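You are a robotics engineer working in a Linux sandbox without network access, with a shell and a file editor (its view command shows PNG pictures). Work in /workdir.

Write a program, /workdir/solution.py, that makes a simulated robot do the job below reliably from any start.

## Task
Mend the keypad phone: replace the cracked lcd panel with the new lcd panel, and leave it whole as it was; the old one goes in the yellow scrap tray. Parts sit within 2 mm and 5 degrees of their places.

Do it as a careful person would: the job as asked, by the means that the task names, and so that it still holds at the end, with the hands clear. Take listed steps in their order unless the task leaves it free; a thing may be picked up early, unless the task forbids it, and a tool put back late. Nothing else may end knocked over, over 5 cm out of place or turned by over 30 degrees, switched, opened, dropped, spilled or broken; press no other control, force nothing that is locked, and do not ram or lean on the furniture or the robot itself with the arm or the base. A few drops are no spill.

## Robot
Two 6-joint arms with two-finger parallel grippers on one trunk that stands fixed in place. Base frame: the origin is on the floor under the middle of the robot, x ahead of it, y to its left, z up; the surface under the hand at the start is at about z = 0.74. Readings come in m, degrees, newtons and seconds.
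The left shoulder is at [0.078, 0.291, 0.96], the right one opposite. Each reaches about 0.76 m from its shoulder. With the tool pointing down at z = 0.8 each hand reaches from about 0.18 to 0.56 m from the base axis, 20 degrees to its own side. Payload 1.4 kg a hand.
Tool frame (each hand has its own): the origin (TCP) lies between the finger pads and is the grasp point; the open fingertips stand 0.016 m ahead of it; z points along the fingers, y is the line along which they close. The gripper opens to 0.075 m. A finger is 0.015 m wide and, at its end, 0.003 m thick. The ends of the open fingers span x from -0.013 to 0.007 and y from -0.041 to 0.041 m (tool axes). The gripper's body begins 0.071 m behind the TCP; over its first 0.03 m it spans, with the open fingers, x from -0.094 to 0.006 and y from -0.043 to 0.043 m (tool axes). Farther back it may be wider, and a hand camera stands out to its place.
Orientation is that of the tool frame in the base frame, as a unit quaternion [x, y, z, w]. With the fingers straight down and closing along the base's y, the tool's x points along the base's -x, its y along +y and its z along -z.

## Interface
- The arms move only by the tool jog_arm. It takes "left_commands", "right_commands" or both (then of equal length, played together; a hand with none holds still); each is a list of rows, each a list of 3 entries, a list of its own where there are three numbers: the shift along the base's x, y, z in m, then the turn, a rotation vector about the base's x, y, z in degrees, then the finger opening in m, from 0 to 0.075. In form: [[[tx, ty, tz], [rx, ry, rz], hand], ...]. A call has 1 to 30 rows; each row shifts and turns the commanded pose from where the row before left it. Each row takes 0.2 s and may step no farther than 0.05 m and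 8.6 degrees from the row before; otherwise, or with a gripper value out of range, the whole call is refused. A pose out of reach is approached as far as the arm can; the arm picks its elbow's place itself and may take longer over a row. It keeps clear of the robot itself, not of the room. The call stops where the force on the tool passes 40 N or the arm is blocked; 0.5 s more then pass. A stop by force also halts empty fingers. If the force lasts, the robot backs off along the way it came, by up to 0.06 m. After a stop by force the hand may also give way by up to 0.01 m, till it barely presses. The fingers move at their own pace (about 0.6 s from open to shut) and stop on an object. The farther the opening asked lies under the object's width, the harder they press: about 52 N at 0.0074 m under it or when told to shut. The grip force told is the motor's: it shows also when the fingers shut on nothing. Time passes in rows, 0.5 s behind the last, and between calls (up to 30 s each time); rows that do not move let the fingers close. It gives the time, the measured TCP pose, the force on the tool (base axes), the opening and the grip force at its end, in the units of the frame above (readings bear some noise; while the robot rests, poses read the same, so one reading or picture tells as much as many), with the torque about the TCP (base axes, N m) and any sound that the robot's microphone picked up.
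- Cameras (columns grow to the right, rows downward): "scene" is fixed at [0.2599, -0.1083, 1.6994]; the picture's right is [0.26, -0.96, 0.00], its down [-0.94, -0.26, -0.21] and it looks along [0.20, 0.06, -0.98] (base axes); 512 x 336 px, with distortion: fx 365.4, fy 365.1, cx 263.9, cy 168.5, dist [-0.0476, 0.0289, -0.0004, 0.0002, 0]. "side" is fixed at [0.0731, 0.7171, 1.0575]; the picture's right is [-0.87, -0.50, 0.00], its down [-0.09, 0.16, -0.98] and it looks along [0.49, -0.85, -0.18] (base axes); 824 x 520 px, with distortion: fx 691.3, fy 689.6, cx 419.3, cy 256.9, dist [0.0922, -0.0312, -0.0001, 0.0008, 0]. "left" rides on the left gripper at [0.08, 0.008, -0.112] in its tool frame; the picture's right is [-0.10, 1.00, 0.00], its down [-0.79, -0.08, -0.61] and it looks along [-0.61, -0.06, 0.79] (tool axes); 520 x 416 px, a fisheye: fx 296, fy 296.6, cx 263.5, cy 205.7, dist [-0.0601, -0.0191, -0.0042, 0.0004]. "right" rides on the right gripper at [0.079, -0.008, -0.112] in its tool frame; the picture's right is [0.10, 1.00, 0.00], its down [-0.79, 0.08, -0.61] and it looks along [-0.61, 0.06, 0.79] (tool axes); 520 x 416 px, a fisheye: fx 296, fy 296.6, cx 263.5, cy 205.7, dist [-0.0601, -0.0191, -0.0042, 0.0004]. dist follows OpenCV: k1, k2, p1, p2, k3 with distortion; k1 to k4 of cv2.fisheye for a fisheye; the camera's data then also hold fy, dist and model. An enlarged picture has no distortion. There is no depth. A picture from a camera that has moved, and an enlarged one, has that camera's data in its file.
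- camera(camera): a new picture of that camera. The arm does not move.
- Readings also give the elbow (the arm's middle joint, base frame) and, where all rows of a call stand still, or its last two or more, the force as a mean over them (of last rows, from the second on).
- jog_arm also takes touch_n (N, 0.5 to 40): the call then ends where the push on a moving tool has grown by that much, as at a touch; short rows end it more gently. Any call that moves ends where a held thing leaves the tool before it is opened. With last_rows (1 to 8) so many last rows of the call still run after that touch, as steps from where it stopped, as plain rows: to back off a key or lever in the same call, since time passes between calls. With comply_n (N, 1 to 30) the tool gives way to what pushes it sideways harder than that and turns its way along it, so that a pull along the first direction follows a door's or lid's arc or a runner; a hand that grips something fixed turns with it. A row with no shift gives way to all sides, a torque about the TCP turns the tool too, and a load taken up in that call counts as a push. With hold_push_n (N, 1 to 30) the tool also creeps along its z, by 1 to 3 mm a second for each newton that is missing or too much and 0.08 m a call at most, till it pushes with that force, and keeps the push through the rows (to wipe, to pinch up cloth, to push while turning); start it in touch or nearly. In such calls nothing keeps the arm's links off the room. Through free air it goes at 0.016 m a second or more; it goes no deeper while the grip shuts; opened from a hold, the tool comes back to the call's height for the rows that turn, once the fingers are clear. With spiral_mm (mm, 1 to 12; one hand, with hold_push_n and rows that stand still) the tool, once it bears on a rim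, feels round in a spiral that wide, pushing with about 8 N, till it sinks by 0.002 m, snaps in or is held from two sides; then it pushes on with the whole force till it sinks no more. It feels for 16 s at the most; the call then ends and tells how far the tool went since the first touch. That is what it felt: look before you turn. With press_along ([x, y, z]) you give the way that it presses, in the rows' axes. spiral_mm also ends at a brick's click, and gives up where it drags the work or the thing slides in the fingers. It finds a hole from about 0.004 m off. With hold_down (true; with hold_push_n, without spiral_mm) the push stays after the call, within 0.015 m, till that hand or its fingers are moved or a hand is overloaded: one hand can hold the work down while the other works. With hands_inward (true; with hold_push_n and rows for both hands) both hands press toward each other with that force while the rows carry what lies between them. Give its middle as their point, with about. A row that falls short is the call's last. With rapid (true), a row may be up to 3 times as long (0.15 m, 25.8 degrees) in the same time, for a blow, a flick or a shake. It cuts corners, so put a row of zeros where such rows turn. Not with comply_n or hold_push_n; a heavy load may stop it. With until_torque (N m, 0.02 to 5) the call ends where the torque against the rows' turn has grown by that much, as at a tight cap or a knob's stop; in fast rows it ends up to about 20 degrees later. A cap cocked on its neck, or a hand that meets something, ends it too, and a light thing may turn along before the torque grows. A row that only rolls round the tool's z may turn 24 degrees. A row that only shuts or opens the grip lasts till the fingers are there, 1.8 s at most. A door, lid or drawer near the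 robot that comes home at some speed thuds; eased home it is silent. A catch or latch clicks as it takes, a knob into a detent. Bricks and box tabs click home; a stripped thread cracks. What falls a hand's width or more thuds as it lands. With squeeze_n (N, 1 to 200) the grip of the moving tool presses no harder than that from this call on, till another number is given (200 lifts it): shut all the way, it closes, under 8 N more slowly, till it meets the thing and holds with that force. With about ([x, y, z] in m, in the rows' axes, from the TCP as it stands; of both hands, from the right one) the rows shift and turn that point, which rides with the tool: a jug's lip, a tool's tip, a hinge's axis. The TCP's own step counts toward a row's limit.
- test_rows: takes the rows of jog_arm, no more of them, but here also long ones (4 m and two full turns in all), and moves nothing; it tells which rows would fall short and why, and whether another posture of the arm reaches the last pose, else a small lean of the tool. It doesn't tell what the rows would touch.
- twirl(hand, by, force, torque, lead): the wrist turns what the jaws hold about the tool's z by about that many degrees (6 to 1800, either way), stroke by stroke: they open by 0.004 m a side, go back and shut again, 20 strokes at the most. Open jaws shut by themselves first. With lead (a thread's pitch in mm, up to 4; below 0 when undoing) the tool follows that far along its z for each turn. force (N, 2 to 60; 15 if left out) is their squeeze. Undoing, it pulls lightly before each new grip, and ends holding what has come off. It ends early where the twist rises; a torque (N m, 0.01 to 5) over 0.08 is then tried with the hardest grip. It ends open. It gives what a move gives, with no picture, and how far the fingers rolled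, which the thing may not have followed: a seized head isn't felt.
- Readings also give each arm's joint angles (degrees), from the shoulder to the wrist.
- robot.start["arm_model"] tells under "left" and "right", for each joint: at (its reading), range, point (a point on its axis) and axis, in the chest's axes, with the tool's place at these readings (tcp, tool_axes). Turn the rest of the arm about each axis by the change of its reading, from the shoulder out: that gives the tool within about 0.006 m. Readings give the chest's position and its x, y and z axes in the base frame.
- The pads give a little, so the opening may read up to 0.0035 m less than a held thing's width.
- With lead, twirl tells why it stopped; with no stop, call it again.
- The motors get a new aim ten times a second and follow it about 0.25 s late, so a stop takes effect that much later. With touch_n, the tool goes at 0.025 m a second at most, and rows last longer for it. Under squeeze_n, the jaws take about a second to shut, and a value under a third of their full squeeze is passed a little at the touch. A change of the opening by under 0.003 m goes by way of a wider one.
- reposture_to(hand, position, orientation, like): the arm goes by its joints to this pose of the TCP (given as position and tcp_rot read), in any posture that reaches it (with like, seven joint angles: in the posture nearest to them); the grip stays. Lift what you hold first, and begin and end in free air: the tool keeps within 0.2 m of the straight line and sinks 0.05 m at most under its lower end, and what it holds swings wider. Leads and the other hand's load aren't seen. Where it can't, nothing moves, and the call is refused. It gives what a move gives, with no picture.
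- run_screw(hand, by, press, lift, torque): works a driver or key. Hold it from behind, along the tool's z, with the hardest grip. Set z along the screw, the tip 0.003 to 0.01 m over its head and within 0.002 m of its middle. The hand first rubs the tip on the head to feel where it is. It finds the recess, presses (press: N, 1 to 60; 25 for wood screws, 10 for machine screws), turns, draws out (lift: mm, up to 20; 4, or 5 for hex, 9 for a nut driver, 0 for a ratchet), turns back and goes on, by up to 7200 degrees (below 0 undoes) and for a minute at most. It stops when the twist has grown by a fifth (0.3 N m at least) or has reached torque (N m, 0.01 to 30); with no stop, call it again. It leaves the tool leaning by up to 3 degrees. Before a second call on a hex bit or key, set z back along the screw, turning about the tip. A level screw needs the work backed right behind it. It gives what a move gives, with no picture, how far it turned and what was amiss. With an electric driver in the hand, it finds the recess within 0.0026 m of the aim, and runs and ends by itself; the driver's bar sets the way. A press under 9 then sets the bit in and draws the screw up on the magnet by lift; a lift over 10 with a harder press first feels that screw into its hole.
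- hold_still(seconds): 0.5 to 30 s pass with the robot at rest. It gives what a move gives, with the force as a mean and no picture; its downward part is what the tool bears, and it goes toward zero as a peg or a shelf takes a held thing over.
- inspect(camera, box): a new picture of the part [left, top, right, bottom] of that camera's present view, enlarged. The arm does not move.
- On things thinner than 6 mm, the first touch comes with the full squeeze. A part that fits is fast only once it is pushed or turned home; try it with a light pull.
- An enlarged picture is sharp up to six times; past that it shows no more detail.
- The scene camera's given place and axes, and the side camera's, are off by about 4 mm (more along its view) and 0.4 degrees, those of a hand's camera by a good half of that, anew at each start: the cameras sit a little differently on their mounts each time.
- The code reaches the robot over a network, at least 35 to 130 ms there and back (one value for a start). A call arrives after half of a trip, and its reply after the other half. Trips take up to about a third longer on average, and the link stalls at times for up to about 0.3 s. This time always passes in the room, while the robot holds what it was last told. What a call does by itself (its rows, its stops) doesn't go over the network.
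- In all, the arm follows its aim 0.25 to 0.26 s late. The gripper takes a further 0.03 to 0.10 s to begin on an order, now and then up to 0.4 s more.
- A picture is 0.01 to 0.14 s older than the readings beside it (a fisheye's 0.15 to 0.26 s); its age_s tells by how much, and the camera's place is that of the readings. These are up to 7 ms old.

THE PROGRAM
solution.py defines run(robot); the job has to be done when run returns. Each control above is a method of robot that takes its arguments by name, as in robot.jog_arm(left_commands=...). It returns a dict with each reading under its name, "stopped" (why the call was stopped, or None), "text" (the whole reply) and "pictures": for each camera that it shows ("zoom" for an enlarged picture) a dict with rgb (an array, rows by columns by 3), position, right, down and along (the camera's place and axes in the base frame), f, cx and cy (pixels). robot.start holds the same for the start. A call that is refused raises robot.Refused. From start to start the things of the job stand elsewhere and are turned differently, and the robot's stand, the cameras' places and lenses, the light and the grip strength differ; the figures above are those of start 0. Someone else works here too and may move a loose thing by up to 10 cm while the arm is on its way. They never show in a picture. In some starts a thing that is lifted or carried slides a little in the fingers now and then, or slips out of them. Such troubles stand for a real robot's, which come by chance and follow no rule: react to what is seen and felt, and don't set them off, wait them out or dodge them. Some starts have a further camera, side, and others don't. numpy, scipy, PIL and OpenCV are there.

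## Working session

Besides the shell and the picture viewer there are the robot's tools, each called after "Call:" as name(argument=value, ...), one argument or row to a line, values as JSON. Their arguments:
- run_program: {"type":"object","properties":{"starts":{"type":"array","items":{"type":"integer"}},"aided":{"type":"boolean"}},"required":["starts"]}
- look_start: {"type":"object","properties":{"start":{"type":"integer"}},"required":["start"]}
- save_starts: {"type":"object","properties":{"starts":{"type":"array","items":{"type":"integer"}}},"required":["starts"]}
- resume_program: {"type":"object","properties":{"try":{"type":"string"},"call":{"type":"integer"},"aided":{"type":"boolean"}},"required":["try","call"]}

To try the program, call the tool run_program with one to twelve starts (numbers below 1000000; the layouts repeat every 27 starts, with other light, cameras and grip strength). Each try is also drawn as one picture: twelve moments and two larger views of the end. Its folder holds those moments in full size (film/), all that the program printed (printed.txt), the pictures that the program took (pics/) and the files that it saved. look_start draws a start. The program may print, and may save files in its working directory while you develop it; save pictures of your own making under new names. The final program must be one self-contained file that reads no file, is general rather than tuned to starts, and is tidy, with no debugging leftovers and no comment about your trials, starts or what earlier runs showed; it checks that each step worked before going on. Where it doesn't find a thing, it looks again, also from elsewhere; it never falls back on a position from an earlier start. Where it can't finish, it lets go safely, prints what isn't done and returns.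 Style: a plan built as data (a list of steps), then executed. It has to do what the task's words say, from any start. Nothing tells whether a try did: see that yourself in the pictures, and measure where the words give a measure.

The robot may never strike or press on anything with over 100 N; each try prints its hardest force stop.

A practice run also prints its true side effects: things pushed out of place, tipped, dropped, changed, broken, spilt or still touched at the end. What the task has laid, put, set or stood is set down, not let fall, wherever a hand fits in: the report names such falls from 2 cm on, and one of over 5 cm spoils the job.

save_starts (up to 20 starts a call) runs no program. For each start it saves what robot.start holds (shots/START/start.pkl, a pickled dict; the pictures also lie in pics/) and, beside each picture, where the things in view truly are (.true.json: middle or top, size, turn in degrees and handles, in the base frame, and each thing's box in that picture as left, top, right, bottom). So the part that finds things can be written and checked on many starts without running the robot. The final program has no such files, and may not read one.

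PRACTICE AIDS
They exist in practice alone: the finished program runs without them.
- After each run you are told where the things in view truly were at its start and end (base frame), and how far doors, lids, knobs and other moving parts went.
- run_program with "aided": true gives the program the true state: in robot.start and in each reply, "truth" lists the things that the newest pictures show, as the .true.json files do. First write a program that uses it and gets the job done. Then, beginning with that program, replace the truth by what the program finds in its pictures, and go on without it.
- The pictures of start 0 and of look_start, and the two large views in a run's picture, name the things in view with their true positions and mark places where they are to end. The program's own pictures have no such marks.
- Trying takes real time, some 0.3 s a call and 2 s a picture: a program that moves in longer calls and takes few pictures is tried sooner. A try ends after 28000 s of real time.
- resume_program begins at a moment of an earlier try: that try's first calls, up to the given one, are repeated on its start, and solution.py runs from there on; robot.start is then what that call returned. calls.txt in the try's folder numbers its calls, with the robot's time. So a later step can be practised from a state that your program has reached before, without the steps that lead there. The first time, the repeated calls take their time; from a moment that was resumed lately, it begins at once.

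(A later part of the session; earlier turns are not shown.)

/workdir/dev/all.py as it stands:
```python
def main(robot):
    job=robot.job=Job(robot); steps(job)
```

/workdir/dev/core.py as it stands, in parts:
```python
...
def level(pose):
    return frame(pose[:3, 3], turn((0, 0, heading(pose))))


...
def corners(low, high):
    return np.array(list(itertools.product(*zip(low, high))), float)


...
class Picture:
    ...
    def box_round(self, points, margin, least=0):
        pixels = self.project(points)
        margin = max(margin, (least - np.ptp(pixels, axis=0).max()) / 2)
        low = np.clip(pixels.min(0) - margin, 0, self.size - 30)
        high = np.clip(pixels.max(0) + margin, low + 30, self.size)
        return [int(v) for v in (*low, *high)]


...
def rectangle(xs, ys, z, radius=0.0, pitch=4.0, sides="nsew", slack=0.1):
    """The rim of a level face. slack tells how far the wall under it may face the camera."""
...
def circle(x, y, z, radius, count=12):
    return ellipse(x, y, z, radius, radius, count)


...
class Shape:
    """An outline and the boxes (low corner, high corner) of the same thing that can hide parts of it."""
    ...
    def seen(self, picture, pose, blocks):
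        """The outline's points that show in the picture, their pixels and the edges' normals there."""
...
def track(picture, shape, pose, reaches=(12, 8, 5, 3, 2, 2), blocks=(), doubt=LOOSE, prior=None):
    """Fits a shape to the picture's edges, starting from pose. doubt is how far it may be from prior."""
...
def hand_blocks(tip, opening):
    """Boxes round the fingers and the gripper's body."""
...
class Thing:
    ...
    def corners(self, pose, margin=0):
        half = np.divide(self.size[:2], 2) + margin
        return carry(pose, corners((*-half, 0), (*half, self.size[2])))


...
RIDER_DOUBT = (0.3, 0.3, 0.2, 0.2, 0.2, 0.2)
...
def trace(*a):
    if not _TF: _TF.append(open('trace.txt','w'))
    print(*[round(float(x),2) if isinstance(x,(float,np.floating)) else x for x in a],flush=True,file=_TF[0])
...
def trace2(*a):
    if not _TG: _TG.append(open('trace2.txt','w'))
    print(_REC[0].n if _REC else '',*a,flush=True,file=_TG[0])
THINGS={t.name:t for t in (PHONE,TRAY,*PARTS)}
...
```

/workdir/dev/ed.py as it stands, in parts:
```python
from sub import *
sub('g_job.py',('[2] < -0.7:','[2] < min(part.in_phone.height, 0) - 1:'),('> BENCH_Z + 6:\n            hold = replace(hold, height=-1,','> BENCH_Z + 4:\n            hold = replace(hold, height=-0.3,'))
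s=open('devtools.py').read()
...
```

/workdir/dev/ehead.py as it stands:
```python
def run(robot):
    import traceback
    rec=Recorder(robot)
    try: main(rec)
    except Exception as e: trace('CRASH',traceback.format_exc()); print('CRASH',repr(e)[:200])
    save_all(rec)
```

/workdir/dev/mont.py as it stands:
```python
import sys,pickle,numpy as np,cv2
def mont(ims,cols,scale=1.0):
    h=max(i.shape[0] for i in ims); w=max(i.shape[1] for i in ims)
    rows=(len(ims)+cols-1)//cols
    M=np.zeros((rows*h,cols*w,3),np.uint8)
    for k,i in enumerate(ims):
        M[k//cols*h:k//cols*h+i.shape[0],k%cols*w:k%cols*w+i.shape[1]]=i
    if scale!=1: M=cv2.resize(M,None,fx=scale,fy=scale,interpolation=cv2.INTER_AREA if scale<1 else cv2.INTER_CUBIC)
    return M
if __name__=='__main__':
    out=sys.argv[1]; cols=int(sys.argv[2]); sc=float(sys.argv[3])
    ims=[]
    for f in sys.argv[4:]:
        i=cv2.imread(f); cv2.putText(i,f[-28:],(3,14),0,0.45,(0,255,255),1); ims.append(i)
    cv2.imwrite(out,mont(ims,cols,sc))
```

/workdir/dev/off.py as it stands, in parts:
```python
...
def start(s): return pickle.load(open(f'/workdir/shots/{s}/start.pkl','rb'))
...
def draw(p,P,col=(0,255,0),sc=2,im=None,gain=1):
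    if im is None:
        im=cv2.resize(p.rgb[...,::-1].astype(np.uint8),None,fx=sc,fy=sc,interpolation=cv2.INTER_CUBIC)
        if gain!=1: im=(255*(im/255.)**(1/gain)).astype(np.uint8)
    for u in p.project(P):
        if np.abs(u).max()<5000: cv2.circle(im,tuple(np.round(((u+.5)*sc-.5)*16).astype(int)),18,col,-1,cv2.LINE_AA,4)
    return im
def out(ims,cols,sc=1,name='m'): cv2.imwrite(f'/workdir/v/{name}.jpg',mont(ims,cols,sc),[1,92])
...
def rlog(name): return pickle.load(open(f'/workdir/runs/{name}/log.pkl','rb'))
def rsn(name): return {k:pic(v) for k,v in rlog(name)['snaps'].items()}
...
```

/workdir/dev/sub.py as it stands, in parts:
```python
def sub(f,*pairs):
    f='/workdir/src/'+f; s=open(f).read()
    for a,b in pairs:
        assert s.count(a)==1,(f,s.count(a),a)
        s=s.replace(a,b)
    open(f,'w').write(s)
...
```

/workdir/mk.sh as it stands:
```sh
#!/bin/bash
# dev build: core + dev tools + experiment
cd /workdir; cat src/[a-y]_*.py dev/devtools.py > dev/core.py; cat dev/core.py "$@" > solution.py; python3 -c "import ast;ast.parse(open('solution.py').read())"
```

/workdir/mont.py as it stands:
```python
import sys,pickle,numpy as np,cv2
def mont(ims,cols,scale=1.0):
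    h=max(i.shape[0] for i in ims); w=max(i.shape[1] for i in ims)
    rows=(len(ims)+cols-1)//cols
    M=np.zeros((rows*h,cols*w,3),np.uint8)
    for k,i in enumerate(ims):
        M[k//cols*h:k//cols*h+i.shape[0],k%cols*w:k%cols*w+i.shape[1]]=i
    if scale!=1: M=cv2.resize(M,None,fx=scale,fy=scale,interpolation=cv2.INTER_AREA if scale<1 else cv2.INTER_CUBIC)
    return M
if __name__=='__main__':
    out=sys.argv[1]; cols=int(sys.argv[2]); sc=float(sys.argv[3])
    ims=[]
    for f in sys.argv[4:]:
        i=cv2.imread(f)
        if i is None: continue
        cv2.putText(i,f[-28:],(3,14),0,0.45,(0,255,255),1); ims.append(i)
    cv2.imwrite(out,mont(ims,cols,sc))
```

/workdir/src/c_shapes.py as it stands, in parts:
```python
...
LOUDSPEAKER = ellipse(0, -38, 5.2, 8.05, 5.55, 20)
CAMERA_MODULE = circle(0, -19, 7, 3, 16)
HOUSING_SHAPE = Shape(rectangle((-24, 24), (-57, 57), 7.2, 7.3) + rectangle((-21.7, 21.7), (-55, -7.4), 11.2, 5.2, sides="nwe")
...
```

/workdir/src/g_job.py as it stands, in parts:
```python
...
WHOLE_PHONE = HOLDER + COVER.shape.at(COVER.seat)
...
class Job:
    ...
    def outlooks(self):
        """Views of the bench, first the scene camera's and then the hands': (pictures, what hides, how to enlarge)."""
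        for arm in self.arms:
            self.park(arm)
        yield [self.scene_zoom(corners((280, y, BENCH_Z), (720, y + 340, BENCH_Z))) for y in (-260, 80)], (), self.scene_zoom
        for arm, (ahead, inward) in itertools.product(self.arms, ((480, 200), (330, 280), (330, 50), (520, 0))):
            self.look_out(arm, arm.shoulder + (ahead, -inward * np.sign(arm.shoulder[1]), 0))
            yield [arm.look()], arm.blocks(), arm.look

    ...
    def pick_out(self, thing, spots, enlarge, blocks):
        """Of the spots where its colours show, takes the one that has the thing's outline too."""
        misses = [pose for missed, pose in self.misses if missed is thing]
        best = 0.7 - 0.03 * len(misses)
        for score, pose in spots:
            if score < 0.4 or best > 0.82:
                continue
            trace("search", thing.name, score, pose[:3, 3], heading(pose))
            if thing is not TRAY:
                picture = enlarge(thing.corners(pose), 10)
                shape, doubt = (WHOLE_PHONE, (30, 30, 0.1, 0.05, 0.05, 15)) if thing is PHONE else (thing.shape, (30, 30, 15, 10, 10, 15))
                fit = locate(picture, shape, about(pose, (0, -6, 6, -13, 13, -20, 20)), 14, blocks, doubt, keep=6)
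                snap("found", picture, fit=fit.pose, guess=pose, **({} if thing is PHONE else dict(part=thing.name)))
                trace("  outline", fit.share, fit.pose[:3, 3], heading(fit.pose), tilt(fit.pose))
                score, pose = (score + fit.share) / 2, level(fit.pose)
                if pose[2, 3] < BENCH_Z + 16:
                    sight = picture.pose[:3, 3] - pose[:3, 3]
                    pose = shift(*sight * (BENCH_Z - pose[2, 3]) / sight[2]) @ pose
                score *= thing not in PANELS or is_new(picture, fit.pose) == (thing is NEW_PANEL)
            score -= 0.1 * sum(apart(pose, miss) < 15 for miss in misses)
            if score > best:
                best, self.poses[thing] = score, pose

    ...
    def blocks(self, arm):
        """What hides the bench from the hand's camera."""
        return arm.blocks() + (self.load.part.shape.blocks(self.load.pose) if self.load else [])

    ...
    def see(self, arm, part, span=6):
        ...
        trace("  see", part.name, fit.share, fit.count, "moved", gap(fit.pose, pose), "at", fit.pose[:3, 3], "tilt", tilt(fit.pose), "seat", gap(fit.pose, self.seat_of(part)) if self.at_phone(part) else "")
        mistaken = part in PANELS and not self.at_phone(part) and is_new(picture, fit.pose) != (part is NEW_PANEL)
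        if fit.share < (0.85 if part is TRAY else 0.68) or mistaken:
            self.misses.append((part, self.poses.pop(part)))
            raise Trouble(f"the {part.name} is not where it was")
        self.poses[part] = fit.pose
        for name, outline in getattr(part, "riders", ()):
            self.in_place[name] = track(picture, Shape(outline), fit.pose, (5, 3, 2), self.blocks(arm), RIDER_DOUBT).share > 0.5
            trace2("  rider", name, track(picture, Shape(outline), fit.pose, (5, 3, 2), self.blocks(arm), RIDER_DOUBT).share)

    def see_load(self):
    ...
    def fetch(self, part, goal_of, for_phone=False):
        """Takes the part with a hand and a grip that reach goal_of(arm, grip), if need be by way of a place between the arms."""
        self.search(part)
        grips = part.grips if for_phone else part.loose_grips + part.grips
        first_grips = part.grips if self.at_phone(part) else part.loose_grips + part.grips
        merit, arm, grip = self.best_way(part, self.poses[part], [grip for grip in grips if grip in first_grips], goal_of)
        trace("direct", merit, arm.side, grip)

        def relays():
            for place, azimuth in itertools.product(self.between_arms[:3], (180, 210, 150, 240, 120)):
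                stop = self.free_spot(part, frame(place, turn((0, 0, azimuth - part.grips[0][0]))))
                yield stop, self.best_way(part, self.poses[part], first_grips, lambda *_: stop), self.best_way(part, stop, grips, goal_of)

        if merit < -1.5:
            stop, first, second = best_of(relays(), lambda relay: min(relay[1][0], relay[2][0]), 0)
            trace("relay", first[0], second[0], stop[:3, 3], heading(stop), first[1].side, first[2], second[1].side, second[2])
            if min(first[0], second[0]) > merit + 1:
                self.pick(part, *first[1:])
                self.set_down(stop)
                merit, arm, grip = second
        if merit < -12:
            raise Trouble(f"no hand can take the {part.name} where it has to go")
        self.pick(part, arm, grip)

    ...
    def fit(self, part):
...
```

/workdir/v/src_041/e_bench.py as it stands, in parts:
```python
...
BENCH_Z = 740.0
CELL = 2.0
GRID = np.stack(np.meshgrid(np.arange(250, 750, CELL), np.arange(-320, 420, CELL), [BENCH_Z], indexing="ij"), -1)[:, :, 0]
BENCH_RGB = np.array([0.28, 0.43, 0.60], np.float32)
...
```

```bash
cd /workdir && cat runs/046*/trace.txt | cut -c1-220
```

```text
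270 0 y 0 150:k-44 170:k-40 190:k-37 210:k-33 230:k-30 250:k-27 270:k-24 290:k-22
270 0 y 80 150:k-36 170:k-32 190:k-27 210:k-23 230:k-20 250:k-16 270:k-14 290:T0(-11)
270 0 y 160 150:k-21 170:k-18 190:k-15 210:T1(-11) 230:T2(-7) 250:T2(-3) 270:T2(1) 290:T2(3)
270 0 y 240 150:k-30 170:k-25 190:k-21 210:k-17 230:k-12 250:T2(-8) 270:T2(-3) 290:T2(1)
270 0 y 320 150:k-26 170:k-22 190:k-18 210:k-14 230:T2(-10) 250:T2(-6) 270:T2(-1) 290:T2(3)
180 0 y 0 150:T3(26) 170:T1(28) 190:T2(31) 210:T2(34) 230:T2(37) 250:T2(41) 270:T2(43) 290:T2(41)
180 0 y 80 150:T3(7) 170:T1(10) 190:T2(13) 210:T2(16) 230:T2(20) 250:T2(24) 270:T2(28) 290:T2(32)
180 0 y 160 150:T3(-7) 170:T1(-4) 190:T2(0) 210:T2(3) 230:T2(7) 250:T2(11) 270:T2(15) 290:T2(20)
180 0 y 240 150:k-18 170:k-14 190:T1(-9) 210:T2(-5) 230:T2(0) 250:T2(3) 270:T2(8) 290:T2(13)
180 0 y 320 150:k-20 170:k-16 190:T1(-11) 210:T2(-7) 230:T2(-2) 250:T2(2) 270:T2(7) 290:T2(11)
225 0 y 0 150:T3(5) 170:T3(8) 190:T1(11) 210:T1(14) 230:T2(17) 250:T2(20) 270:T2(22) 290:T2(24)
225 0 y 80 150:T3(0) 170:T3(2) 190:T1(5) 210:T1(8) 230:T2(12) 250:T2(16) 270:T2(20) 290:T2(24)
225 0 y 160 150:k-14 170:T3(-11) 190:T1(-7) 210:T1(-3) 230:T2(0) 250:T2(4) 270:T2(9) 290:T2(13)
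225 0 y 240 150:k-23 170:k-18 190:k-14 210:T1(-10) 230:T2(-5) 250:T2(0) 270:T2(4) 290:T2(8)
225 0 y 320 150:k-21 170:k-17 190:k-13 210:T1(-8) 230:T2(-4) 250:T2(0) 270:T2(4) 290:T2(9)
315 0 y 0 150:k-31 170:k-35 190:k-39 210:k-42 230:k-46 250:k-49 270:k-52 290:k-55
315 0 y 80 150:k-36 170:k-41 190:k-46 210:k-51 230:k-55 250:k-59 270:k-65 290:k-62
315 0 y 160 150:k-47 170:k-54 190:k-67 210:k-61 230:k-57 250:k-53 270:k-50 290:k-47
315 0 y 240 150:k-45 170:k-39 190:k-35 210:k-32 230:k-30 250:k-29 270:k-28 290:k-27
315 0 y 320 150:k-32 170:k-29 190:k-25 210:k-22 230:k-17 250:k-13 270:T1(-9) 290:T0(-4)
0 'left hand would fall short: row # (row #: joint # at its end (# is at the shoulder); short by # m and # degrees; no clear posture reaches the last pose from her'
1 "left hand would fall short: row # (row #: the arm would meet the robot's body; short by # m and # degrees; no clear posture reaches the last pose from here; it "
2 'every row is in reach'
3 "left hand would fall short: row # (row #: the arm would meet the robot's body; short by # m and # degrees; no clear posture reaches the last pose from here)"
```

```bash
cd /workdir/dev && python3 - <<'E'
from off import *
d=rlog('045_start31'); P=d['start']['pictures']; print(list(P))
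ims=[]
for s in (0,):
    st=start(s)
    for cam in ('scene','side'):
        p=Picture(st['pictures'][cam]); sc=2 if cam=='scene' else 1.25
        im=draw(p,np.array([(x,y,740) for x in (100,150,200,250) for y in range(-400,401,100)]),(0,255,255),sc,gain=1.6)
        ims.append(im)
out(ims,1)
E
```

```text
['scene', 'right', 'left', 'side']
```

View /workdir/v/m.jpg

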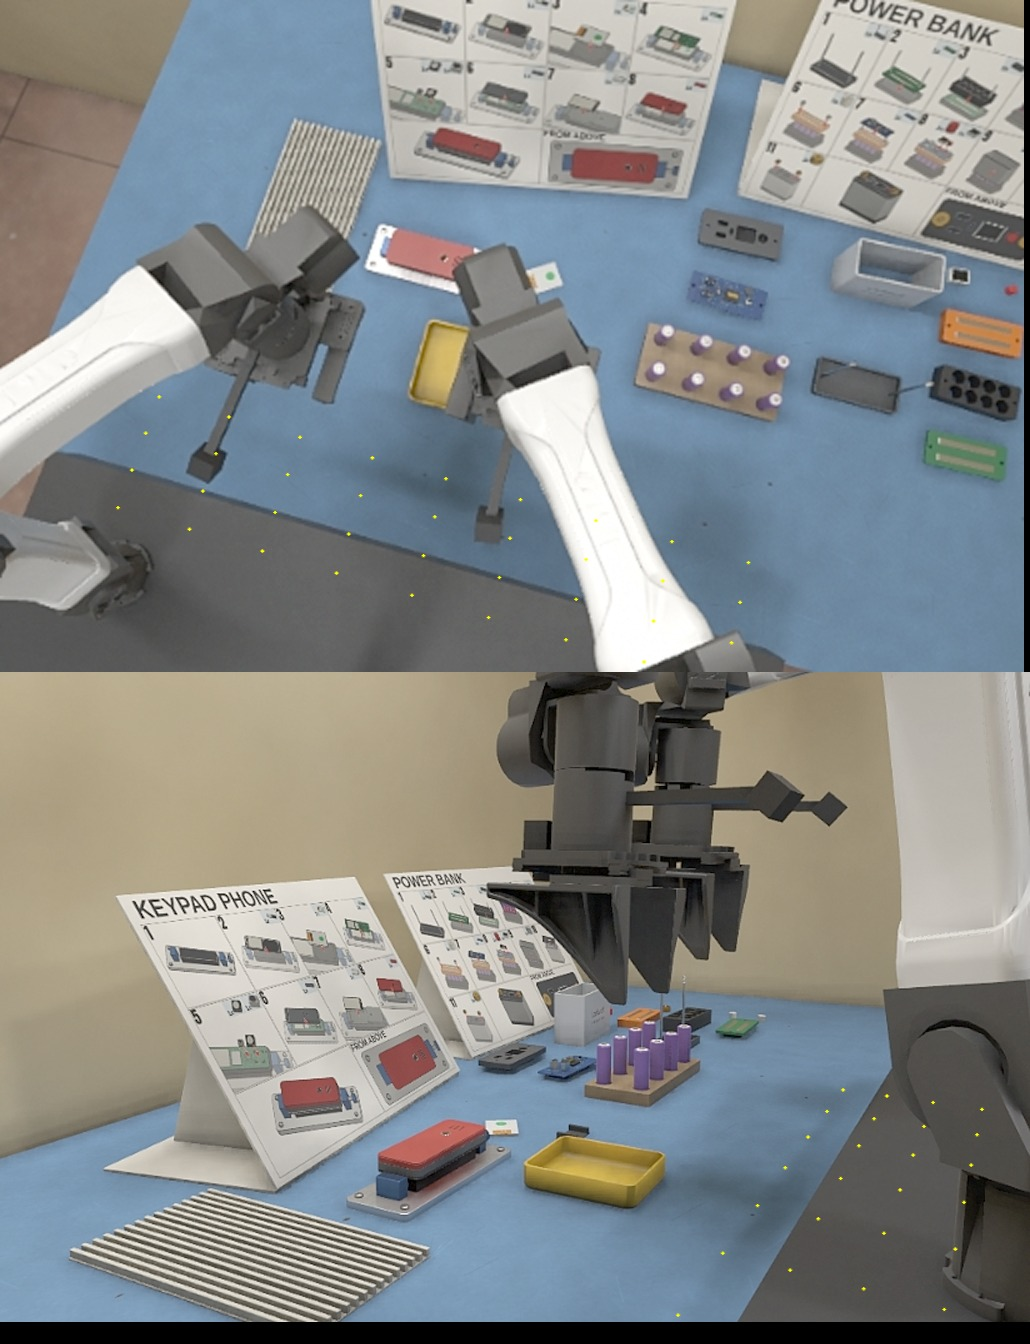

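```bash
cd /workdir/dev && python3 - <<'E'
from off import *
import collections
R=collections.defaultdict(list)
for run in ('045_start31','040_start2','036_start10','036_start22'):
    for k,p in rsn(run).items():
        if 'found' in k and hasattr(p,'part'):
            sh=THINGS[p.part].shape; R[p.part].append(round(len(sh.seen(p,p.fit,[])[0])/len(sh.outline.points),2))
print(dict(R))
for name,o in (('c7',circle(0,-19,7,3,16)),('c6.6',circle(0,-19,6.6,3,16)),('c+sq',circle(0,-19,7,3,16)+rectangle((-4.2,4.2),(-23.2,-14.8),5.4,pitch=1.5,slack=0.3))):
  for run,lo,hi in (('045_start31',0,999),('044_start9',0,999),('036_start13',0,999),('036_start18',0,999),('041_start2',200,999)):
    v=[track(p,Shape(o),p.fit,(5,3,2),hand_blocks(p.tip,p.width),RIDER_DOUBT).share for k,p in rsn(run).items() if 'see' in k and p.part=='board' and lo<int(k[:3])<hi]
    print(name,run,np.sort(v)[[0,len(v)//4,len(v)//2,-1]])
E
```

```text
{'new panel': [0.71, 0.71], 'cracked panel': [0.61, 0.65, 0.61, 0.66, 0.61, 0.62, 0.61, 0.61, 0.61, 0.65, 0.66], 'cover': [0.74, 0.91, 0.74, 0.81, 0.77, 0.89, 0.68, 0.75, 0.89, 0.73, 0.74, 0.67, 0.91, 0.67, 0.68], 'rear housing': [0.76, 0.74, 0.62, 0.76, 0.74, 0.74, 0.75, 0.75, 0.75], 'board': [1.0]}
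c7 045_start31 [0.44 0.56 0.94 1.00]
c7 044_start9 [1.00 1.00 1.00 1.00]
c7 036_start13 [0.38 0.50 0.69 0.88]
c7 036_start18 [0.75 1.00 1.00 1.00]
c7 041_start2 [0.06 0.25 0.31 0.44]
c6.6 045_start31 [0.44 0.50 1.00 1.00]
c6.6 044_start9 [1.00 1.00 1.00 1.00]
c6.6 036_start13 [0.25 0.50 0.69 1.00]
c6.6 036_start18 [0.69 1.00 1.00 1.00]
c6.6 041_start2 [0.12 0.19 0.31 0.38]
c+sq 045_start31 [0.55 0.61 0.74 0.84]
c+sq 044_start9 [0.83 0.86 0.89 1.00]
c+sq 036_start13 [0.65 0.71 0.71 0.90]
c+sq 036_start18 [0.71 0.77 0.83 0.97]
c+sq 041_start2 [0.08 0.29 0.35 0.52]
```

```bash
cd /workdir && python3 - <<'E'
import sys; sys.path.insert(0,'dev')
from sub import *
sub('c_shapes.py',("CAMERA_MODULE = circle(0, -19, 7, 3, 16)","CAMERA_MODULE = circle(0, -19, 7, 3, 16) + rectangle((-4.2, 4.2), (-23.2, -14.8), 5.4, pitch=1.5, slack=0.3)"))
sub('e_bench.py',("np.arange(250, 750, CELL), np.arange(-320, 420, CELL)","np.arange(160, 740, CELL), np.arange(-320, 440, CELL)"))
sub('g_job.py',("corners((280, y, BENCH_Z), (720, y + 340, BENCH_Z))) for y in (-260, 80)]","corners((x, y, BENCH_Z), (x + 270, y + 350, BENCH_Z))) for x in (180, 450) for y in (-270, 80)]"),
("score, pose = (score + fit.share) / 2, level(fit.pose)","score, pose = (score + min(fit.share, 1.9 * fit.count / len(shape.outline.points))) / 2, level(fit.pose)"),
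('''        if merit < -12:
            raise''','''        if merit < -12:
            self.misses.append((part, self.poses.pop(part)))
            raise'''),
('''            trace2("  rider", name, track(picture, Shape(outline), fit.pose, (5, 3, 2), self.blocks(arm), RIDER_DOUBT).share)
''','''            trace2("  rider", name, self.in_place[name])
'''))
E
cd dev; python3 - <<'E'
from off import *
for run in ('045_start31',):
    for k,p in rsn(run).items():
        if 'found' in k and not hasattr(p,'part'): print(k,len(WHOLE_PHONE.seen(p,p.fit,[])[0])/len(WHOLE_PHONE.outline.points))
p=Picture(start(0)['pictures']['scene'])
print([p.box_round(corners((x, y, BENCH_Z), (x + 270, y + 350, BENCH_Z)),0) for x in (180, 450) for y in (-270, 80)])
print([p.box_round(corners((180, y, BENCH_Z), (720, y + 350, BENCH_Z)),0) for y in (-270, 80)], [p.box_round(corners((280, y, BENCH_Z), (720, y + 340, BENCH_Z)),0) for y in (-260, 80)])
E
python3 -c "
from PIL import Image; import glob
for f in sorted(glob.glob('/workdir/runs/045_start31/pics/*.png'))[:8]: print(f,Image.open(f).size)"
```

```text
007found 0.8666666666666667
[[184, 158, 341, 294], [59, 126, 215, 257], [215, 69, 362, 192], [95, 41, 242, 158]]
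[[184, 69, 362, 294], [59, 41, 242, 257]] [[196, 69, 359, 254], [76, 42, 242, 219]]
/workdir/runs/045_start31/pics/000_left.png (520, 416)
/workdir/runs/045_start31/pics/000_right.png (520, 416)
/workdir/runs/045_start31/pics/000_scene.png (512, 336)
/workdir/runs/045_start31/pics/000_side.png (824, 520)
/workdir/runs/045_start31/pics/002_zoom.png (520, 520)
/workdir/runs/045_start31/pics/005_zoom.png (520, 520)
/workdir/runs/045_start31/pics/006_zoom.png (512, 333)
/workdir/runs/045_start31/pics/007_zoom.png (512, 333)
```

```bash
cd /workdir && ./mk.sh dev/ehead.py dev/all.py
```

```text
(no output)
```

Call:
run_program(
  starts=[31,27,28,29,30,32,33,34],
)

```text
start 31: the program ran to its end; ended at 417 s after 288 calls; force stops 0; side effects: none; picture: runs/047_start31/film.png
truly, at the start (base frame, m): new lcd panel middle [0.48, -0.13, 0.742], turned -124.0 degrees; front housing middle [0.53, 0.092, 0.768], turned -90.0 degrees; rear housing middle [0.53, 0.092, 0.772], turned -90.0 degrees; red back cover middle [0.53, 0.092, 0.777], turned -90.0 degrees; scrap tray top [0.606, -0.06, 0.744], turned -74.0 degrees; purple cell middle [0.455, -0.233, 0.772], turned 98.0 degrees; purple cell middle [0.455, -0.283, 0.772], turned 145.0 degrees; purple cell middle [0.505, -0.233, 0.772], turned -90.0 degrees; purple cell middle [0.505, -0.283, 0.772], turned -43.0 degrees; purple cell middle [0.455, -0.333, 0.772], turned -168.0 degrees; purple cell middle [0.505, -0.333, 0.772], turned 4.0 degrees; purple cell middle [0.455, -0.383, 0.772], turned -121.0 degrees; yellow scrap tray middle [0.606, -0.06, 0.752], turned -74.0 degrees
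truly, at the end (base frame, m): new lcd panel middle [0.53, 0.069, 0.767], turned -90.0 degrees; front housing middle [0.53, 0.092, 0.768], turned -90.0 degrees; rear housing middle [0.53, 0.092, 0.772], turned -90.0 degrees; red back cover middle [0.53, 0.092, 0.777], turned -90.0 degrees; cracked lcd panel middle [0.601, -0.064, 0.746], turned -157.0 degrees; scrap tray top [0.606, -0.06, 0.744], turned -74.0 degrees; purple cell middle [0.455, -0.383, 0.772], turned -121.0 degrees; purple cell middle [0.455, -0.333, 0.772], turned -168.0 degrees; purple cell middle [0.455, -0.283, 0.772], turned 145.0 degrees; purple cell middle [0.505, -0.383, 0.772], turned 51.0 degrees; purple cell middle [0.505, -0.333, 0.772], turned 4.0 degrees; power bank base middle [0.515, -0.503, 0.794], turned -90.0 degrees; purple cell middle [0.455, -0.233, 0.772], turned 98.0 degrees; purple cell middle [0.505, -0.283, 0.772], turned -43.0 degrees; purple cell middle [0.505, -0.233, 0.772], turned -90.0 degrees

start 27: the program ran to its end; ended at 434 s after 317 calls; force stops 0; side effects: none; picture: runs/047_start27/film.png
truly, at the start (base frame, m): new lcd panel middle [0.549, -0.059, 0.742], turned -57.0 degrees; front housing middle [0.53, 0.093, 0.768], turned -90.0 degrees; rear housing middle [0.53, 0.093, 0.772], turned -90.0 degrees; red back cover middle [0.53, 0.093, 0.777], turned -90.0 degrees; scrap tray top [0.396, 0.026, 0.744], turned 2.0 degrees; yellow scrap tray middle [0.396, 0.026, 0.752], turned 2.0 degrees; purple cell middle [0.455, -0.233, 0.772], turned 98.0 degrees; purple cell middle [0.455, -0.283, 0.772], turned 145.0 degrees; purple cell middle [0.505, -0.232, 0.772], turned -90.0 degrees; purple cell middle [0.505, -0.283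, 0.772], turned -43.0 degrees; purple cell middle [0.455, -0.332, 0.772], turned -168.0 degrees; purple cell middle [0.505, -0.332, 0.772], turned 4.0 degrees; purple cell middle [0.455, -0.383, 0.772], turned -121.0 degrees
truly, at the end (base frame, m): new lcd panel middle [0.53, 0.068, 0.767], turned -90.0 degrees; front housing middle [0.53, 0.093, 0.768], turned -90.0 degrees; rear housing middle [0.53, 0.093, 0.772], turned -90.0 degrees; red back cover middle [0.53, 0.093, 0.777], turned -90.0 degrees; cracked lcd panel middle [0.384, 0.027, 0.746], turned 140.0 degrees; scrap tray top [0.394, 0.024, 0.744], turned 2.0 degrees; purple cell middle [0.455, -0.383, 0.772], turned -121.0 degrees; purple cell middle [0.455, -0.332, 0.772], turned -168.0 degrees; purple cell middle [0.455, -0.283, 0.772], turned 145.0 degrees; purple cell middle [0.505, -0.383, 0.772], turned 51.0 degrees; purple cell middle [0.505, -0.332, 0.772], turned 4.0 degrees; power bank base middle [0.515, -0.503, 0.794], turned -90.0 degrees; purple cell middle [0.455, -0.233, 0.772], turned 98.0 degrees; purple cell middle [0.505, -0.283, 0.772], turned -43.0 degrees; purple cell middle [0.505, -0.232, 0.772], turned -90.0 degrees
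snap the cover on: the cover sits too deep in the fingers

start 28: the program ran to its end; ended at 446 s after 314 calls; force stops 0; side effects: none; picture: runs/047_start28/film.png
truly, at the start (base frame, m): new lcd panel middle [0.468, -0.131, 0.75], turned -103.0 degrees; front housing middle [0.53, 0.042, 0.768], turned -90.0 degrees; rear housing middle [0.53, 0.042, 0.772], turned -90.0 degrees; red back cover middle [0.53, 0.042, 0.777], turned -90.0 degrees; scrap tray top [0.592, -0.108, 0.744], turned 59.0 degrees; purple cell middle [0.455, -0.283, 0.772], turned 98.0 degrees; purple cell middle [0.505, -0.283, 0.772], turned -90.0 degrees; purple cell middle [0.455, -0.333, 0.772], turned 145.0 degrees; purple cell middle [0.505, -0.333, 0.772], turned -43.0 degrees; purple cell middle [0.455, -0.383, 0.772], turned -168.0 degrees; yellow scrap tray middle [0.592, -0.108, 0.752], turned 59.0 degrees; purple cell middle [0.505, -0.383, 0.772], turned 4.0 degrees; purple cell middle [0.455, -0.433, 0.772], turned -121.0 degrees; purple cell middle [0.505, -0.433, 0.772], turned 51.0 degrees; blue control board middle [0.59, -0.358, 0.755], turned -92.0 degrees
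truly, at the end (base frame, m): new lcd panel middle [0.53, 0.018, 0.767], turned -90.0 degrees; front housing middle [0.53, 0.042, 0.768], turned -90.0 degrees; rear housing middle [0.53, 0.042, 0.772], turned -89.0 degrees; red back cover middle [0.53, 0.042, 0.777], turned -90.0 degrees; cracked lcd panel middle [0.587, -0.113, 0.746], turned 110.0 degrees; scrap tray top [0.593, -0.109, 0.744], turned 59.0 degrees; purple cell middle [0.455, -0.433, 0.772], turned -121.0 degrees; purple cell middle [0.455, -0.383, 0.772], turned -168.0 degrees; purple cell middle [0.455, -0.333, 0.772], turned 145.0 degrees; purple cell middle [0.505, -0.433, 0.772], turned 51.0 degrees; purple cell middle [0.455, -0.283, 0.772], turned 98.0 degrees; purple cell middle [0.505, -0.383, 0.772], turned 4.0 degrees; purple cell middle [0.505, -0.333, 0.772], turned -43.0 degrees; power bank base middle [0.515, -0.553, 0.794], turned -90.0 degrees; purple cell middle [0.505, -0.283, 0.772], turned -90.0 degrees

start 29: the program ran to its end; ended at 439 s after 319 calls; force stops 0; side effects: none; picture: runs/047_start29/film.png
truly, at the start (base frame, m): new lcd panel middle [0.456, -0.069, 0.742], turned -82.0 degrees; front housing middle [0.53, 0.142, 0.768], turned -90.0 degrees; rear housing middle [0.53, 0.142, 0.772], turned -90.0 degrees; red back cover middle [0.53, 0.142, 0.777], turned -90.0 degrees; scrap tray top [0.584, -0.059, 0.744], turned -77.0 degrees; purple cell middle [0.455, -0.183, 0.772], turned 98.0 degrees; purple cell middle [0.455, -0.233, 0.772], turned 145.0 degrees; purple cell middle [0.505, -0.183, 0.772], turned -90.0 degrees; purple cell middle [0.505, -0.233, 0.772], turned -43.0 degrees; purple cell middle [0.455, -0.283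, 0.772], turned -168.0 degrees; purple cell middle [0.505, -0.283, 0.772], turned 4.0 degrees; purple cell middle [0.455, -0.333, 0.772], turned -121.0 degrees; yellow scrap tray middle [0.584, -0.059, 0.752], turned -77.0 degrees; purple cell middle [0.505, -0.333, 0.772], turned 51.0 degrees; blue control board middle [0.59, -0.258, 0.755], turned -92.0 degrees
truly, at the end (base frame, m): new lcd panel middle [0.53, 0.118, 0.767], turned -90.0 degrees; front housing middle [0.53, 0.142, 0.768], turned -90.0 degrees; rear housing middle [0.53, 0.142, 0.772], turned -90.0 degrees; red back cover middle [0.53, 0.142, 0.777], turned -90.0 degrees; cracked lcd panel middle [0.578, -0.066, 0.746], turned -155.0 degrees; scrap tray top [0.584, -0.059, 0.744], turned -77.0 degrees; purple cell middle [0.455, -0.333, 0.772], turned -121.0 degrees; purple cell middle [0.455, -0.283, 0.772], turned -168.0 degrees; power bank base middle [0.515, -0.453, 0.794], turned -90.0 degrees; purple cell middle [0.505, -0.333, 0.772], turned 51.0 degrees; purple cell middle [0.455, -0.233, 0.772], turned 145.0 degrees; purple cell middle [0.505, -0.283, 0.772], turned 4.0 degrees; purple cell middle [0.455, -0.183, 0.772], turned 98.0 degrees; purple cell middle [0.505, -0.233, 0.772], turned -43.0 degrees

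start 30: the program ran to its end; ended at 515 s after 378 calls; force stops 0; side effects: none; picture: runs/047_start30/film.png
truly, at the start (base frame, m): new lcd panel middle [0.536, -0.062, 0.742], turned -72.0 degrees; front housing middle [0.53, 0.092, 0.768], turned -90.0 degrees; rear housing middle [0.53, 0.092, 0.772], turned -90.0 degrees; red back cover middle [0.53, 0.092, 0.777], turned -90.0 degrees; scrap tray top [0.661, -0.038, 0.744], turned -92.0 degrees; purple cell middle [0.455, -0.233, 0.772], turned 98.0 degrees; purple cell middle [0.505, -0.233, 0.772], turned -90.0 degrees; purple cell middle [0.455, -0.283, 0.772], turned 145.0 degrees; purple cell middle [0.505, -0.283, 0.772], turned -43.0 degrees; purple cell middle [0.455, -0.333, 0.772], turned -168.0 degrees; purple cell middle [0.505, -0.333, 0.772], turned 4.0 degrees; purple cell middle [0.455, -0.383, 0.772], turned -121.0 degrees; purple cell middle [0.505, -0.383, 0.772], turned 51.0 degrees; yellow scrap tray middle [0.661, -0.038, 0.752], turned -92.0 degrees; blue control board middle [0.59, -0.308, 0.755], turned -92.0 degrees
truly, at the end (base frame, m): new lcd panel middle [0.53, 0.068, 0.767], turned -90.0 degrees; front housing middle [0.53, 0.092, 0.768], turned -90.0 degrees; rear housing middle [0.53, 0.092, 0.772], turned -90.0 degrees; red back cover middle [0.53, 0.092, 0.777], turned -90.0 degrees; cracked lcd panel middle [0.655, -0.045, 0.746], turned -157.0 degrees; scrap tray top [0.661, -0.038, 0.744], turned -92.0 degrees; purple cell middle [0.455, -0.383, 0.772], turned -121.0 degrees; purple cell middle [0.455, -0.333, 0.772], turned -168.0 degrees; purple cell middle [0.455, -0.283, 0.772], turned 145.0 degrees; purple cell middle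 [0.505, -0.383, 0.772], turned 51.0 degrees; power bank base middle [0.515, -0.503, 0.794], turned -90.0 degrees; purple cell middle [0.505, -0.333, 0.772], turned 4.0 degrees; purple cell middle [0.455, -0.233, 0.772], turned 98.0 degrees; purple cell middle [0.505, -0.283, 0.772], turned -43.0 degrees; purple cell middle [0.505, -0.233, 0.772], turned -90.0 degrees

start 32: the program ran to its end; ended at 421 s after 298 calls; force stops 0; side effects: none; picture: runs/047_start32/film.png
truly, at the start (base frame, m): new lcd panel middle [0.448, -0.031, 0.747], turned -66.0 degrees; front housing middle [0.53, 0.143, 0.768], turned -90.0 degrees; rear housing middle [0.53, 0.143, 0.772], turned -90.0 degrees; red back cover middle [0.53, 0.143, 0.777], turned -90.0 degrees; scrap tray top [0.592, -0.082, 0.744], turned -121.0 degrees; purple cell middle [0.455, -0.183, 0.772], turned 98.0 degrees; purple cell middle [0.455, -0.233, 0.772], turned 145.0 degrees; purple cell middle [0.505, -0.182, 0.772], turned -90.0 degrees; purple cell middle [0.505, -0.233, 0.772], turned -43.0 degrees; purple cell middle [0.455, -0.282, 0.772], turned -168.0 degrees; purple cell middle [0.505, -0.282, 0.772], turned 4.0 degrees; purple cell middle [0.455, -0.333, 0.772], turned -121.0 degrees; yellow scrap tray middle [0.592, -0.082, 0.752], turned -121.0 degrees; purple cell middle [0.505, -0.333, 0.772], turned 51.0 degrees; blue control board middle [0.59, -0.257, 0.755], turned -92.0 degrees
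truly, at the end (base frame, m): new lcd panel middle [0.53, 0.118, 0.767], turned -90.0 degrees; front housing middle [0.53, 0.143, 0.768], turned -90.0 degrees; rear housing middle [0.53, 0.143, 0.772], turned -90.0 degrees; red back cover middle [0.53, 0.143, 0.777], turned -90.0 degrees; cracked lcd panel middle [0.584, -0.09, 0.746], turned -158.0 degrees; scrap tray top [0.592, -0.082, 0.744], turned -121.0 degrees; purple cell middle [0.455, -0.333, 0.772], turned -121.0 degrees; purple cell middle [0.455, -0.282, 0.772], turned -168.0 degrees; power bank base middle [0.515, -0.453, 0.794], turned -90.0 degrees; purple cell middle [0.505, -0.333, 0.772], turned 51.0 degrees; purple cell middle [0.455, -0.233, 0.772], turned 145.0 degrees; purple cell middle [0.505, -0.282, 0.772], turned 4.0 degrees; purple cell middle [0.455, -0.183, 0.772], turned 98.0 degrees; purple cell middle [0.505, -0.233, 0.772], turned -43.0 degrees

start 33: the program ran to its end; ended at 506 s after 363 calls; force stops 0; side effects: none; picture: runs/047_start33/film.png
truly, at the start (base frame, m): new lcd panel middle [0.605, -0.087, 0.742], turned -107.0 degrees; front housing middle [0.53, 0.142, 0.768], turned -90.0 degrees; rear housing middle [0.53, 0.142, 0.772], turned -90.0 degrees; red back cover middle [0.53, 0.142, 0.777], turned -90.0 degrees; scrap tray top [0.641, 0.025, 0.744], turned -21.0 degrees; purple cell middle [0.455, -0.183, 0.772], turned 98.0 degrees; purple cell middle [0.455, -0.233, 0.772], turned 145.0 degrees; purple cell middle [0.505, -0.183, 0.772], turned -90.0 degrees; purple cell middle [0.455, -0.283, 0.772], turned -168.0 degrees; purple cell middle [0.505, -0.233, 0.772], turned -43.0 degrees; purple cell middle [0.505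, -0.283, 0.772], turned 4.0 degrees; purple cell middle [0.455, -0.333, 0.772], turned -121.0 degrees; purple cell middle [0.505, -0.333, 0.772], turned 51.0 degrees; blue control board middle [0.59, -0.258, 0.755], turned -92.0 degrees
truly, at the end (base frame, m): new lcd panel middle [0.53, 0.118, 0.767], turned -90.0 degrees; front housing middle [0.53, 0.142, 0.768], turned -90.0 degrees; rear housing middle [0.53, 0.142, 0.772], turned -90.0 degrees; red back cover middle [0.53, 0.142, 0.777], turned -90.0 degrees; cracked lcd panel middle [0.637, 0.025, 0.746], turned 153.0 degrees; scrap tray top [0.641, 0.025, 0.744], turned -21.0 degrees; purple cell middle [0.455, -0.333, 0.772], turned -121.0 degrees; purple cell middle [0.455, -0.283, 0.772], turned -168.0 degrees; purple cell middle [0.505, -0.333, 0.772], turned 51.0 degrees; power bank base middle [0.515, -0.453, 0.794], turned -90.0 degrees; purple cell middle [0.455, -0.233, 0.772], turned 145.0 degrees; purple cell middle [0.505, -0.283, 0.772], turned 4.0 degrees; purple cell middle [0.455, -0.183, 0.772], turned 98.0 degrees; purple cell middle [0.505, -0.233, 0.772], turned -43.0 degrees; purple cell middle [0.505, -0.183, 0.772], turned -90.0 degrees

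start 34: the program ran to its end; ended at 526 s after 386 calls; force stops 0; side effects: none; picture: runs/047_start34/film.png
truly, at the start (base frame, m): new lcd panel middle [0.449, -0.165, 0.742], turned -117.0 degrees; front housing middle [0.53, 0.042, 0.768], turned -90.0 degrees; rear housing middle [0.53, 0.042, 0.772], turned -90.0 degrees; red back cover middle [0.53, 0.042, 0.777], turned -90.0 degrees; scrap tray top [0.575, -0.15, 0.744], turned -133.0 degrees; purple cell middle [0.455, -0.283, 0.772], turned 98.0 degrees; purple cell middle [0.455, -0.333, 0.772], turned 145.0 degrees; purple cell middle [0.505, -0.283, 0.772], turned -90.0 degrees; purple cell middle [0.505, -0.333, 0.772], turned -43.0 degrees; purple cell middle [0.455, -0.383, 0.772], turned -168.0 degrees; yellow scrap tray middle [0.575, -0.15, 0.752], turned -133.0 degrees; purple cell middle [0.505, -0.383, 0.772], turned 4.0 degrees; purple cell middle [0.455, -0.433, 0.772], turned -121.0 degrees; purple cell middle [0.505, -0.433, 0.772], turned 51.0 degrees; blue control board middle [0.59, -0.358, 0.755], turned -92.0 degrees
truly, at the end (base frame, m): new lcd panel middle [0.53, 0.018, 0.767], turned -90.0 degrees; front housing middle [0.53, 0.042, 0.768], turned -90.0 degrees; rear housing middle [0.53, 0.042, 0.772], turned -90.0 degrees; red back cover middle [0.53, 0.042, 0.777], turned -90.0 degrees; cracked lcd panel middle [0.571, -0.154, 0.746], turned -164.0 degrees; scrap tray top [0.575, -0.15, 0.744], turned -133.0 degrees; purple cell middle [0.455, -0.433, 0.772], turned -121.0 degrees; purple cell middle [0.455, -0.383, 0.772], turned -168.0 degrees; purple cell middle [0.455, -0.333, 0.772], turned 145.0 degrees; purple cell middle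 [0.505, -0.433, 0.772], turned 51.0 degrees; purple cell middle [0.455, -0.283, 0.772], turned 98.0 degrees; purple cell middle [0.505, -0.383, 0.772], turned 4.0 degrees; purple cell middle [0.505, -0.333, 0.772], turned -43.0 degrees; power bank base middle [0.515, -0.553, 0.794], turned -90.0 degrees; purple cell middle [0.505, -0.283, 0.772], turned -90.0 degrees
```

```bash
cd /workdir && cat > dev/sum.sh <<'E'
#!/bin/bash
for d in "$@"; do for r in /workdir/runs/${d}_*; do echo "## $(basename $r) $(grep -a '===== end' $r/trace.txt) snaps $(grep -ac 'None snap' $r/trace.txt) $(grep -a 'rider.*False' $r/trace2.txt | wc -l) regrips $(( $(grep -ac '^  grip' $r/trace.txt) - $(grep -ac '^PICK' $r/trace.txt) ))"; grep -a "TROUBLE\|GAVE\|CRASH\|DROPPED\|SHOVE" $r/trace.txt | cut -c1-170; grep -a -A12 Traceback $r/printed.txt | tail -8; done; done
E
dev/sum.sh 047
```

```text
## 047_start27 ===== end n 317 snaps 2 0 regrips 0
TROUBLE snap the cover on the cover sits too deep in the fingers n 275
## 047_start28 ===== end n 314 snaps 2 0 regrips 0
## 047_start29 ===== end n 319 snaps 2 0 regrips 0
## 047_start30 ===== end n 378 snaps 2 0 regrips 0
## 047_start31 ===== end n 288 snaps 2 0 regrips 0
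## 047_start32 ===== end n 298 snaps 2 0 regrips 0
## 047_start33 ===== end n 363 snaps 2 0 regrips 0
## 047_start34 ===== end n 386 snaps 2 0 regrips 0
```

View /workdir/runs/047_start27/film.png

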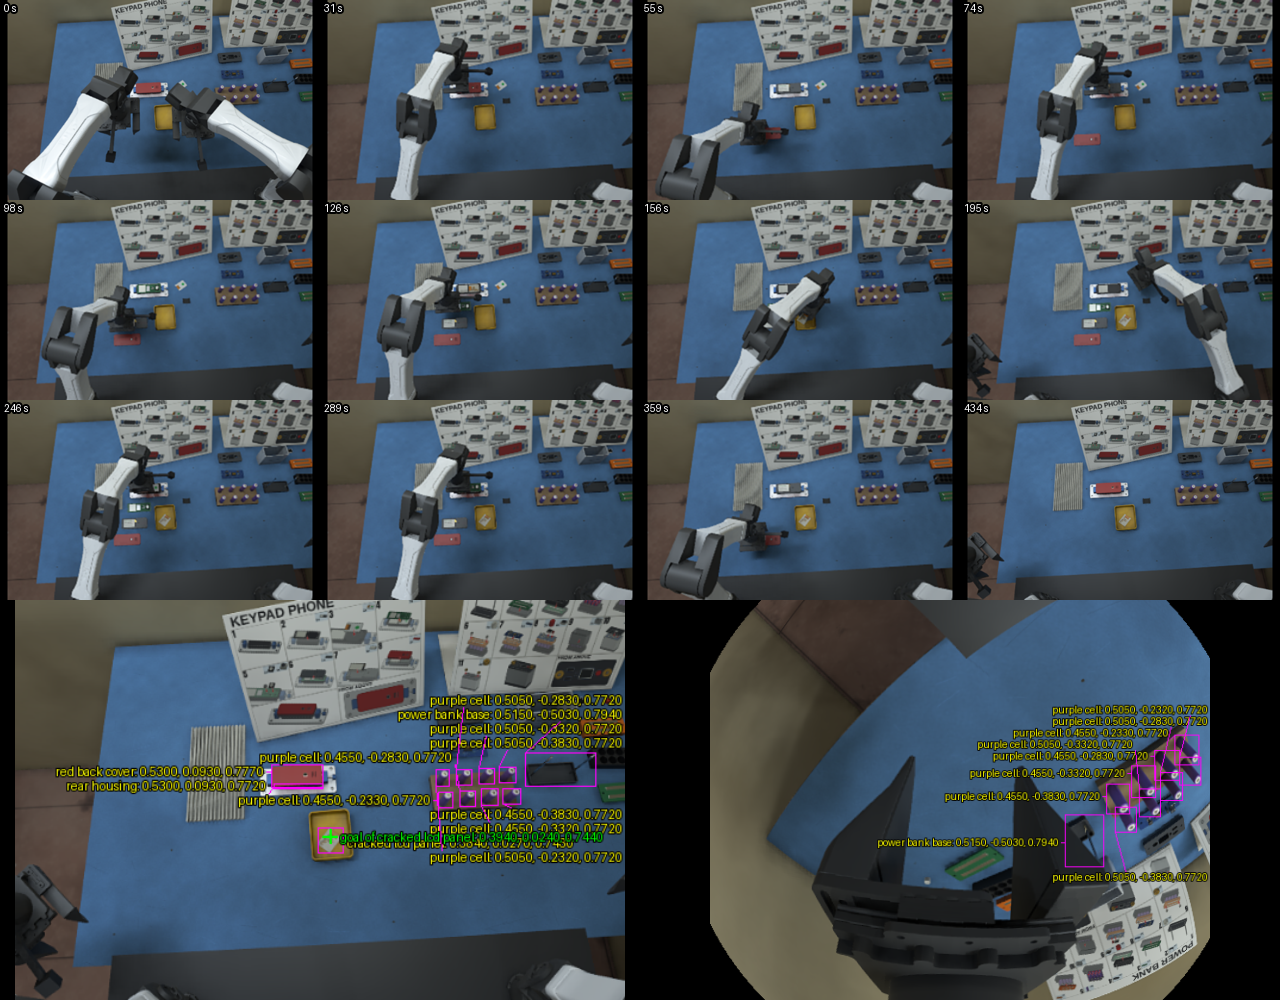

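```bash
cd /workdir && cp -r src v/src_047; grep -a -A44 "===== put the cracked" runs/047_start27/trace.txt | grep -av "sync\|lined" | tail -22 | cut -c1-190; grep -a -B6 "too deep" runs/047_start27/trace.txt | cut -c1-190; cat runs/047_start2[78]/printed.txt | tail
```

```text
  outline 0.86 [386.94  25.92 725.50] -130.62 2.58
===== fit the new panel n 132
direct -40.58 left (270, 17)
relay 1.5 2.0 [300.00 -30.00 740.00] -60.0 right (180, -25) left (270, 5)
PICK new panel right (180, -25) n 132
  see new panel 1.0 110 moved [0.69 0.21 0.64 0.05 0.50 0.04] at [547.83 -59.19 740.64] tilt 0.5 seat 
  see new panel 1.0 110 moved [-0.22  0.57 -0.26  0.13 -0.02  0.16] at [547.61 -58.62 740.38] tilt 0.51 seat 
  see new panel 1.0 110 moved [-0.34  0.85  0.30 -0.11 -0.03  0.04] at [547.27 -57.77 740.68] tilt 0.45 seat 
   land 6 6 sank 6.71 ahead [ 0.07  2.97  0.32 -0.32 -0.04  0.01] lag 1.29 push 1.89 F [-6.80 -2.80  7.80]
  see new panel 0.99 109 moved [-0.09 -0.87 -1.37 -0.03  0.14 -0.03] at [547.18 -58.64 739.31] tilt 0.59 seat 
  landed [ 0.51  1.35  0.19 -0.10  0.40 -0.06] turned [-0.03  0.14 -0.03] n 143
  grip 45.0 n 145 [-1.63  0.40 -0.50 -0.12  0.40  0.09]
  load new panel 0.96 86 w 45.0 moved [ 0.55  0.42  0.21 -0.19  0.02 -0.19] held [  0.46  -0.06   2.61  20.05 -19.97 -88.28]
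SET DOWN new panel [300.00 -30.00 740.00] n 149
  load new panel 0.96 87 w 45.0 moved [-0.09  0.14  0.06 -0.02  0.23 -0.10] held [  0.62  -0.06   2.56  20.29 -19.86 -88.21]
   land 10.63 10.63 sank 10.12 ahead [-0.01  2.52  0.06 -0.16 -0.03  0.01] lag 1.72 push 0.73 F [-0.80 -0.80  5.20]
PICK new panel left (270, 5) n 158
  see new panel 0.95 106 moved [ 2.92 -1.85  3.50 -0.66  0.17  0.56] at [302.56 -32.62 743.50] tilt 0.68 seat 
  see new panel 0.96 107 moved [-1.07 -0.72  0.05  0.03  0.03 -0.18] at [301.49 -33.34 743.55] tilt 0.66 seat 
   land 6 6 sank 7.3 ahead [-0.03  2.78 -0.00  0.09  0.02  0.01] lag 1.6 push 1.4 F [-2.20  1.80  5.30]
  see new panel 0.96 107 moved [-0.36  0.15 -1.24  0.10 -0.03 -0.03] at [301.14 -33.19 742.31] tilt 0.55 seat 
  landed [-0.10 -0.46  0.45  0.52 -0.19 -0.09] turned [ 0.10 -0.03 -0.03] n 167
  see cover 0.9 95 moved [-0.63 -1.06  0.51 -0.53  0.03 -0.27] at [301.71 192.59 738.34] tilt 0.77 seat 
   land 6.55 6.55 sank 7.28 ahead [ 0.18  2.27 -0.01  0.17  0.03  0.01] lag 1.63 push 0.9 F [-1.80  0.30  6.10]
  see cover 0.91 96 moved [ 0.11  0.66 -0.73 -0.06  0.11  0.18] at [301.83 193.25 737.61] tilt 0.87 seat 
  landed [0.52 0.25 0.14 0.36 1.16 0.01] turned [-0.06  0.11  0.18] n 271
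  grip 47.5 n 273 [-1.41  0.53  0.19 -1.12 -0.09  0.07]
  load cover 0.91 83 w 47.5 moved [-0.07 -0.76  0.99  0.12  0.25 -0.15] held [ 0.08  0.23 -1.16  1.00 -0.15  0.10]
TROUBLE snap the cover on the cover sits too deep in the fingers n 275
snap the cover on: the cover sits too deep in the fingers
```

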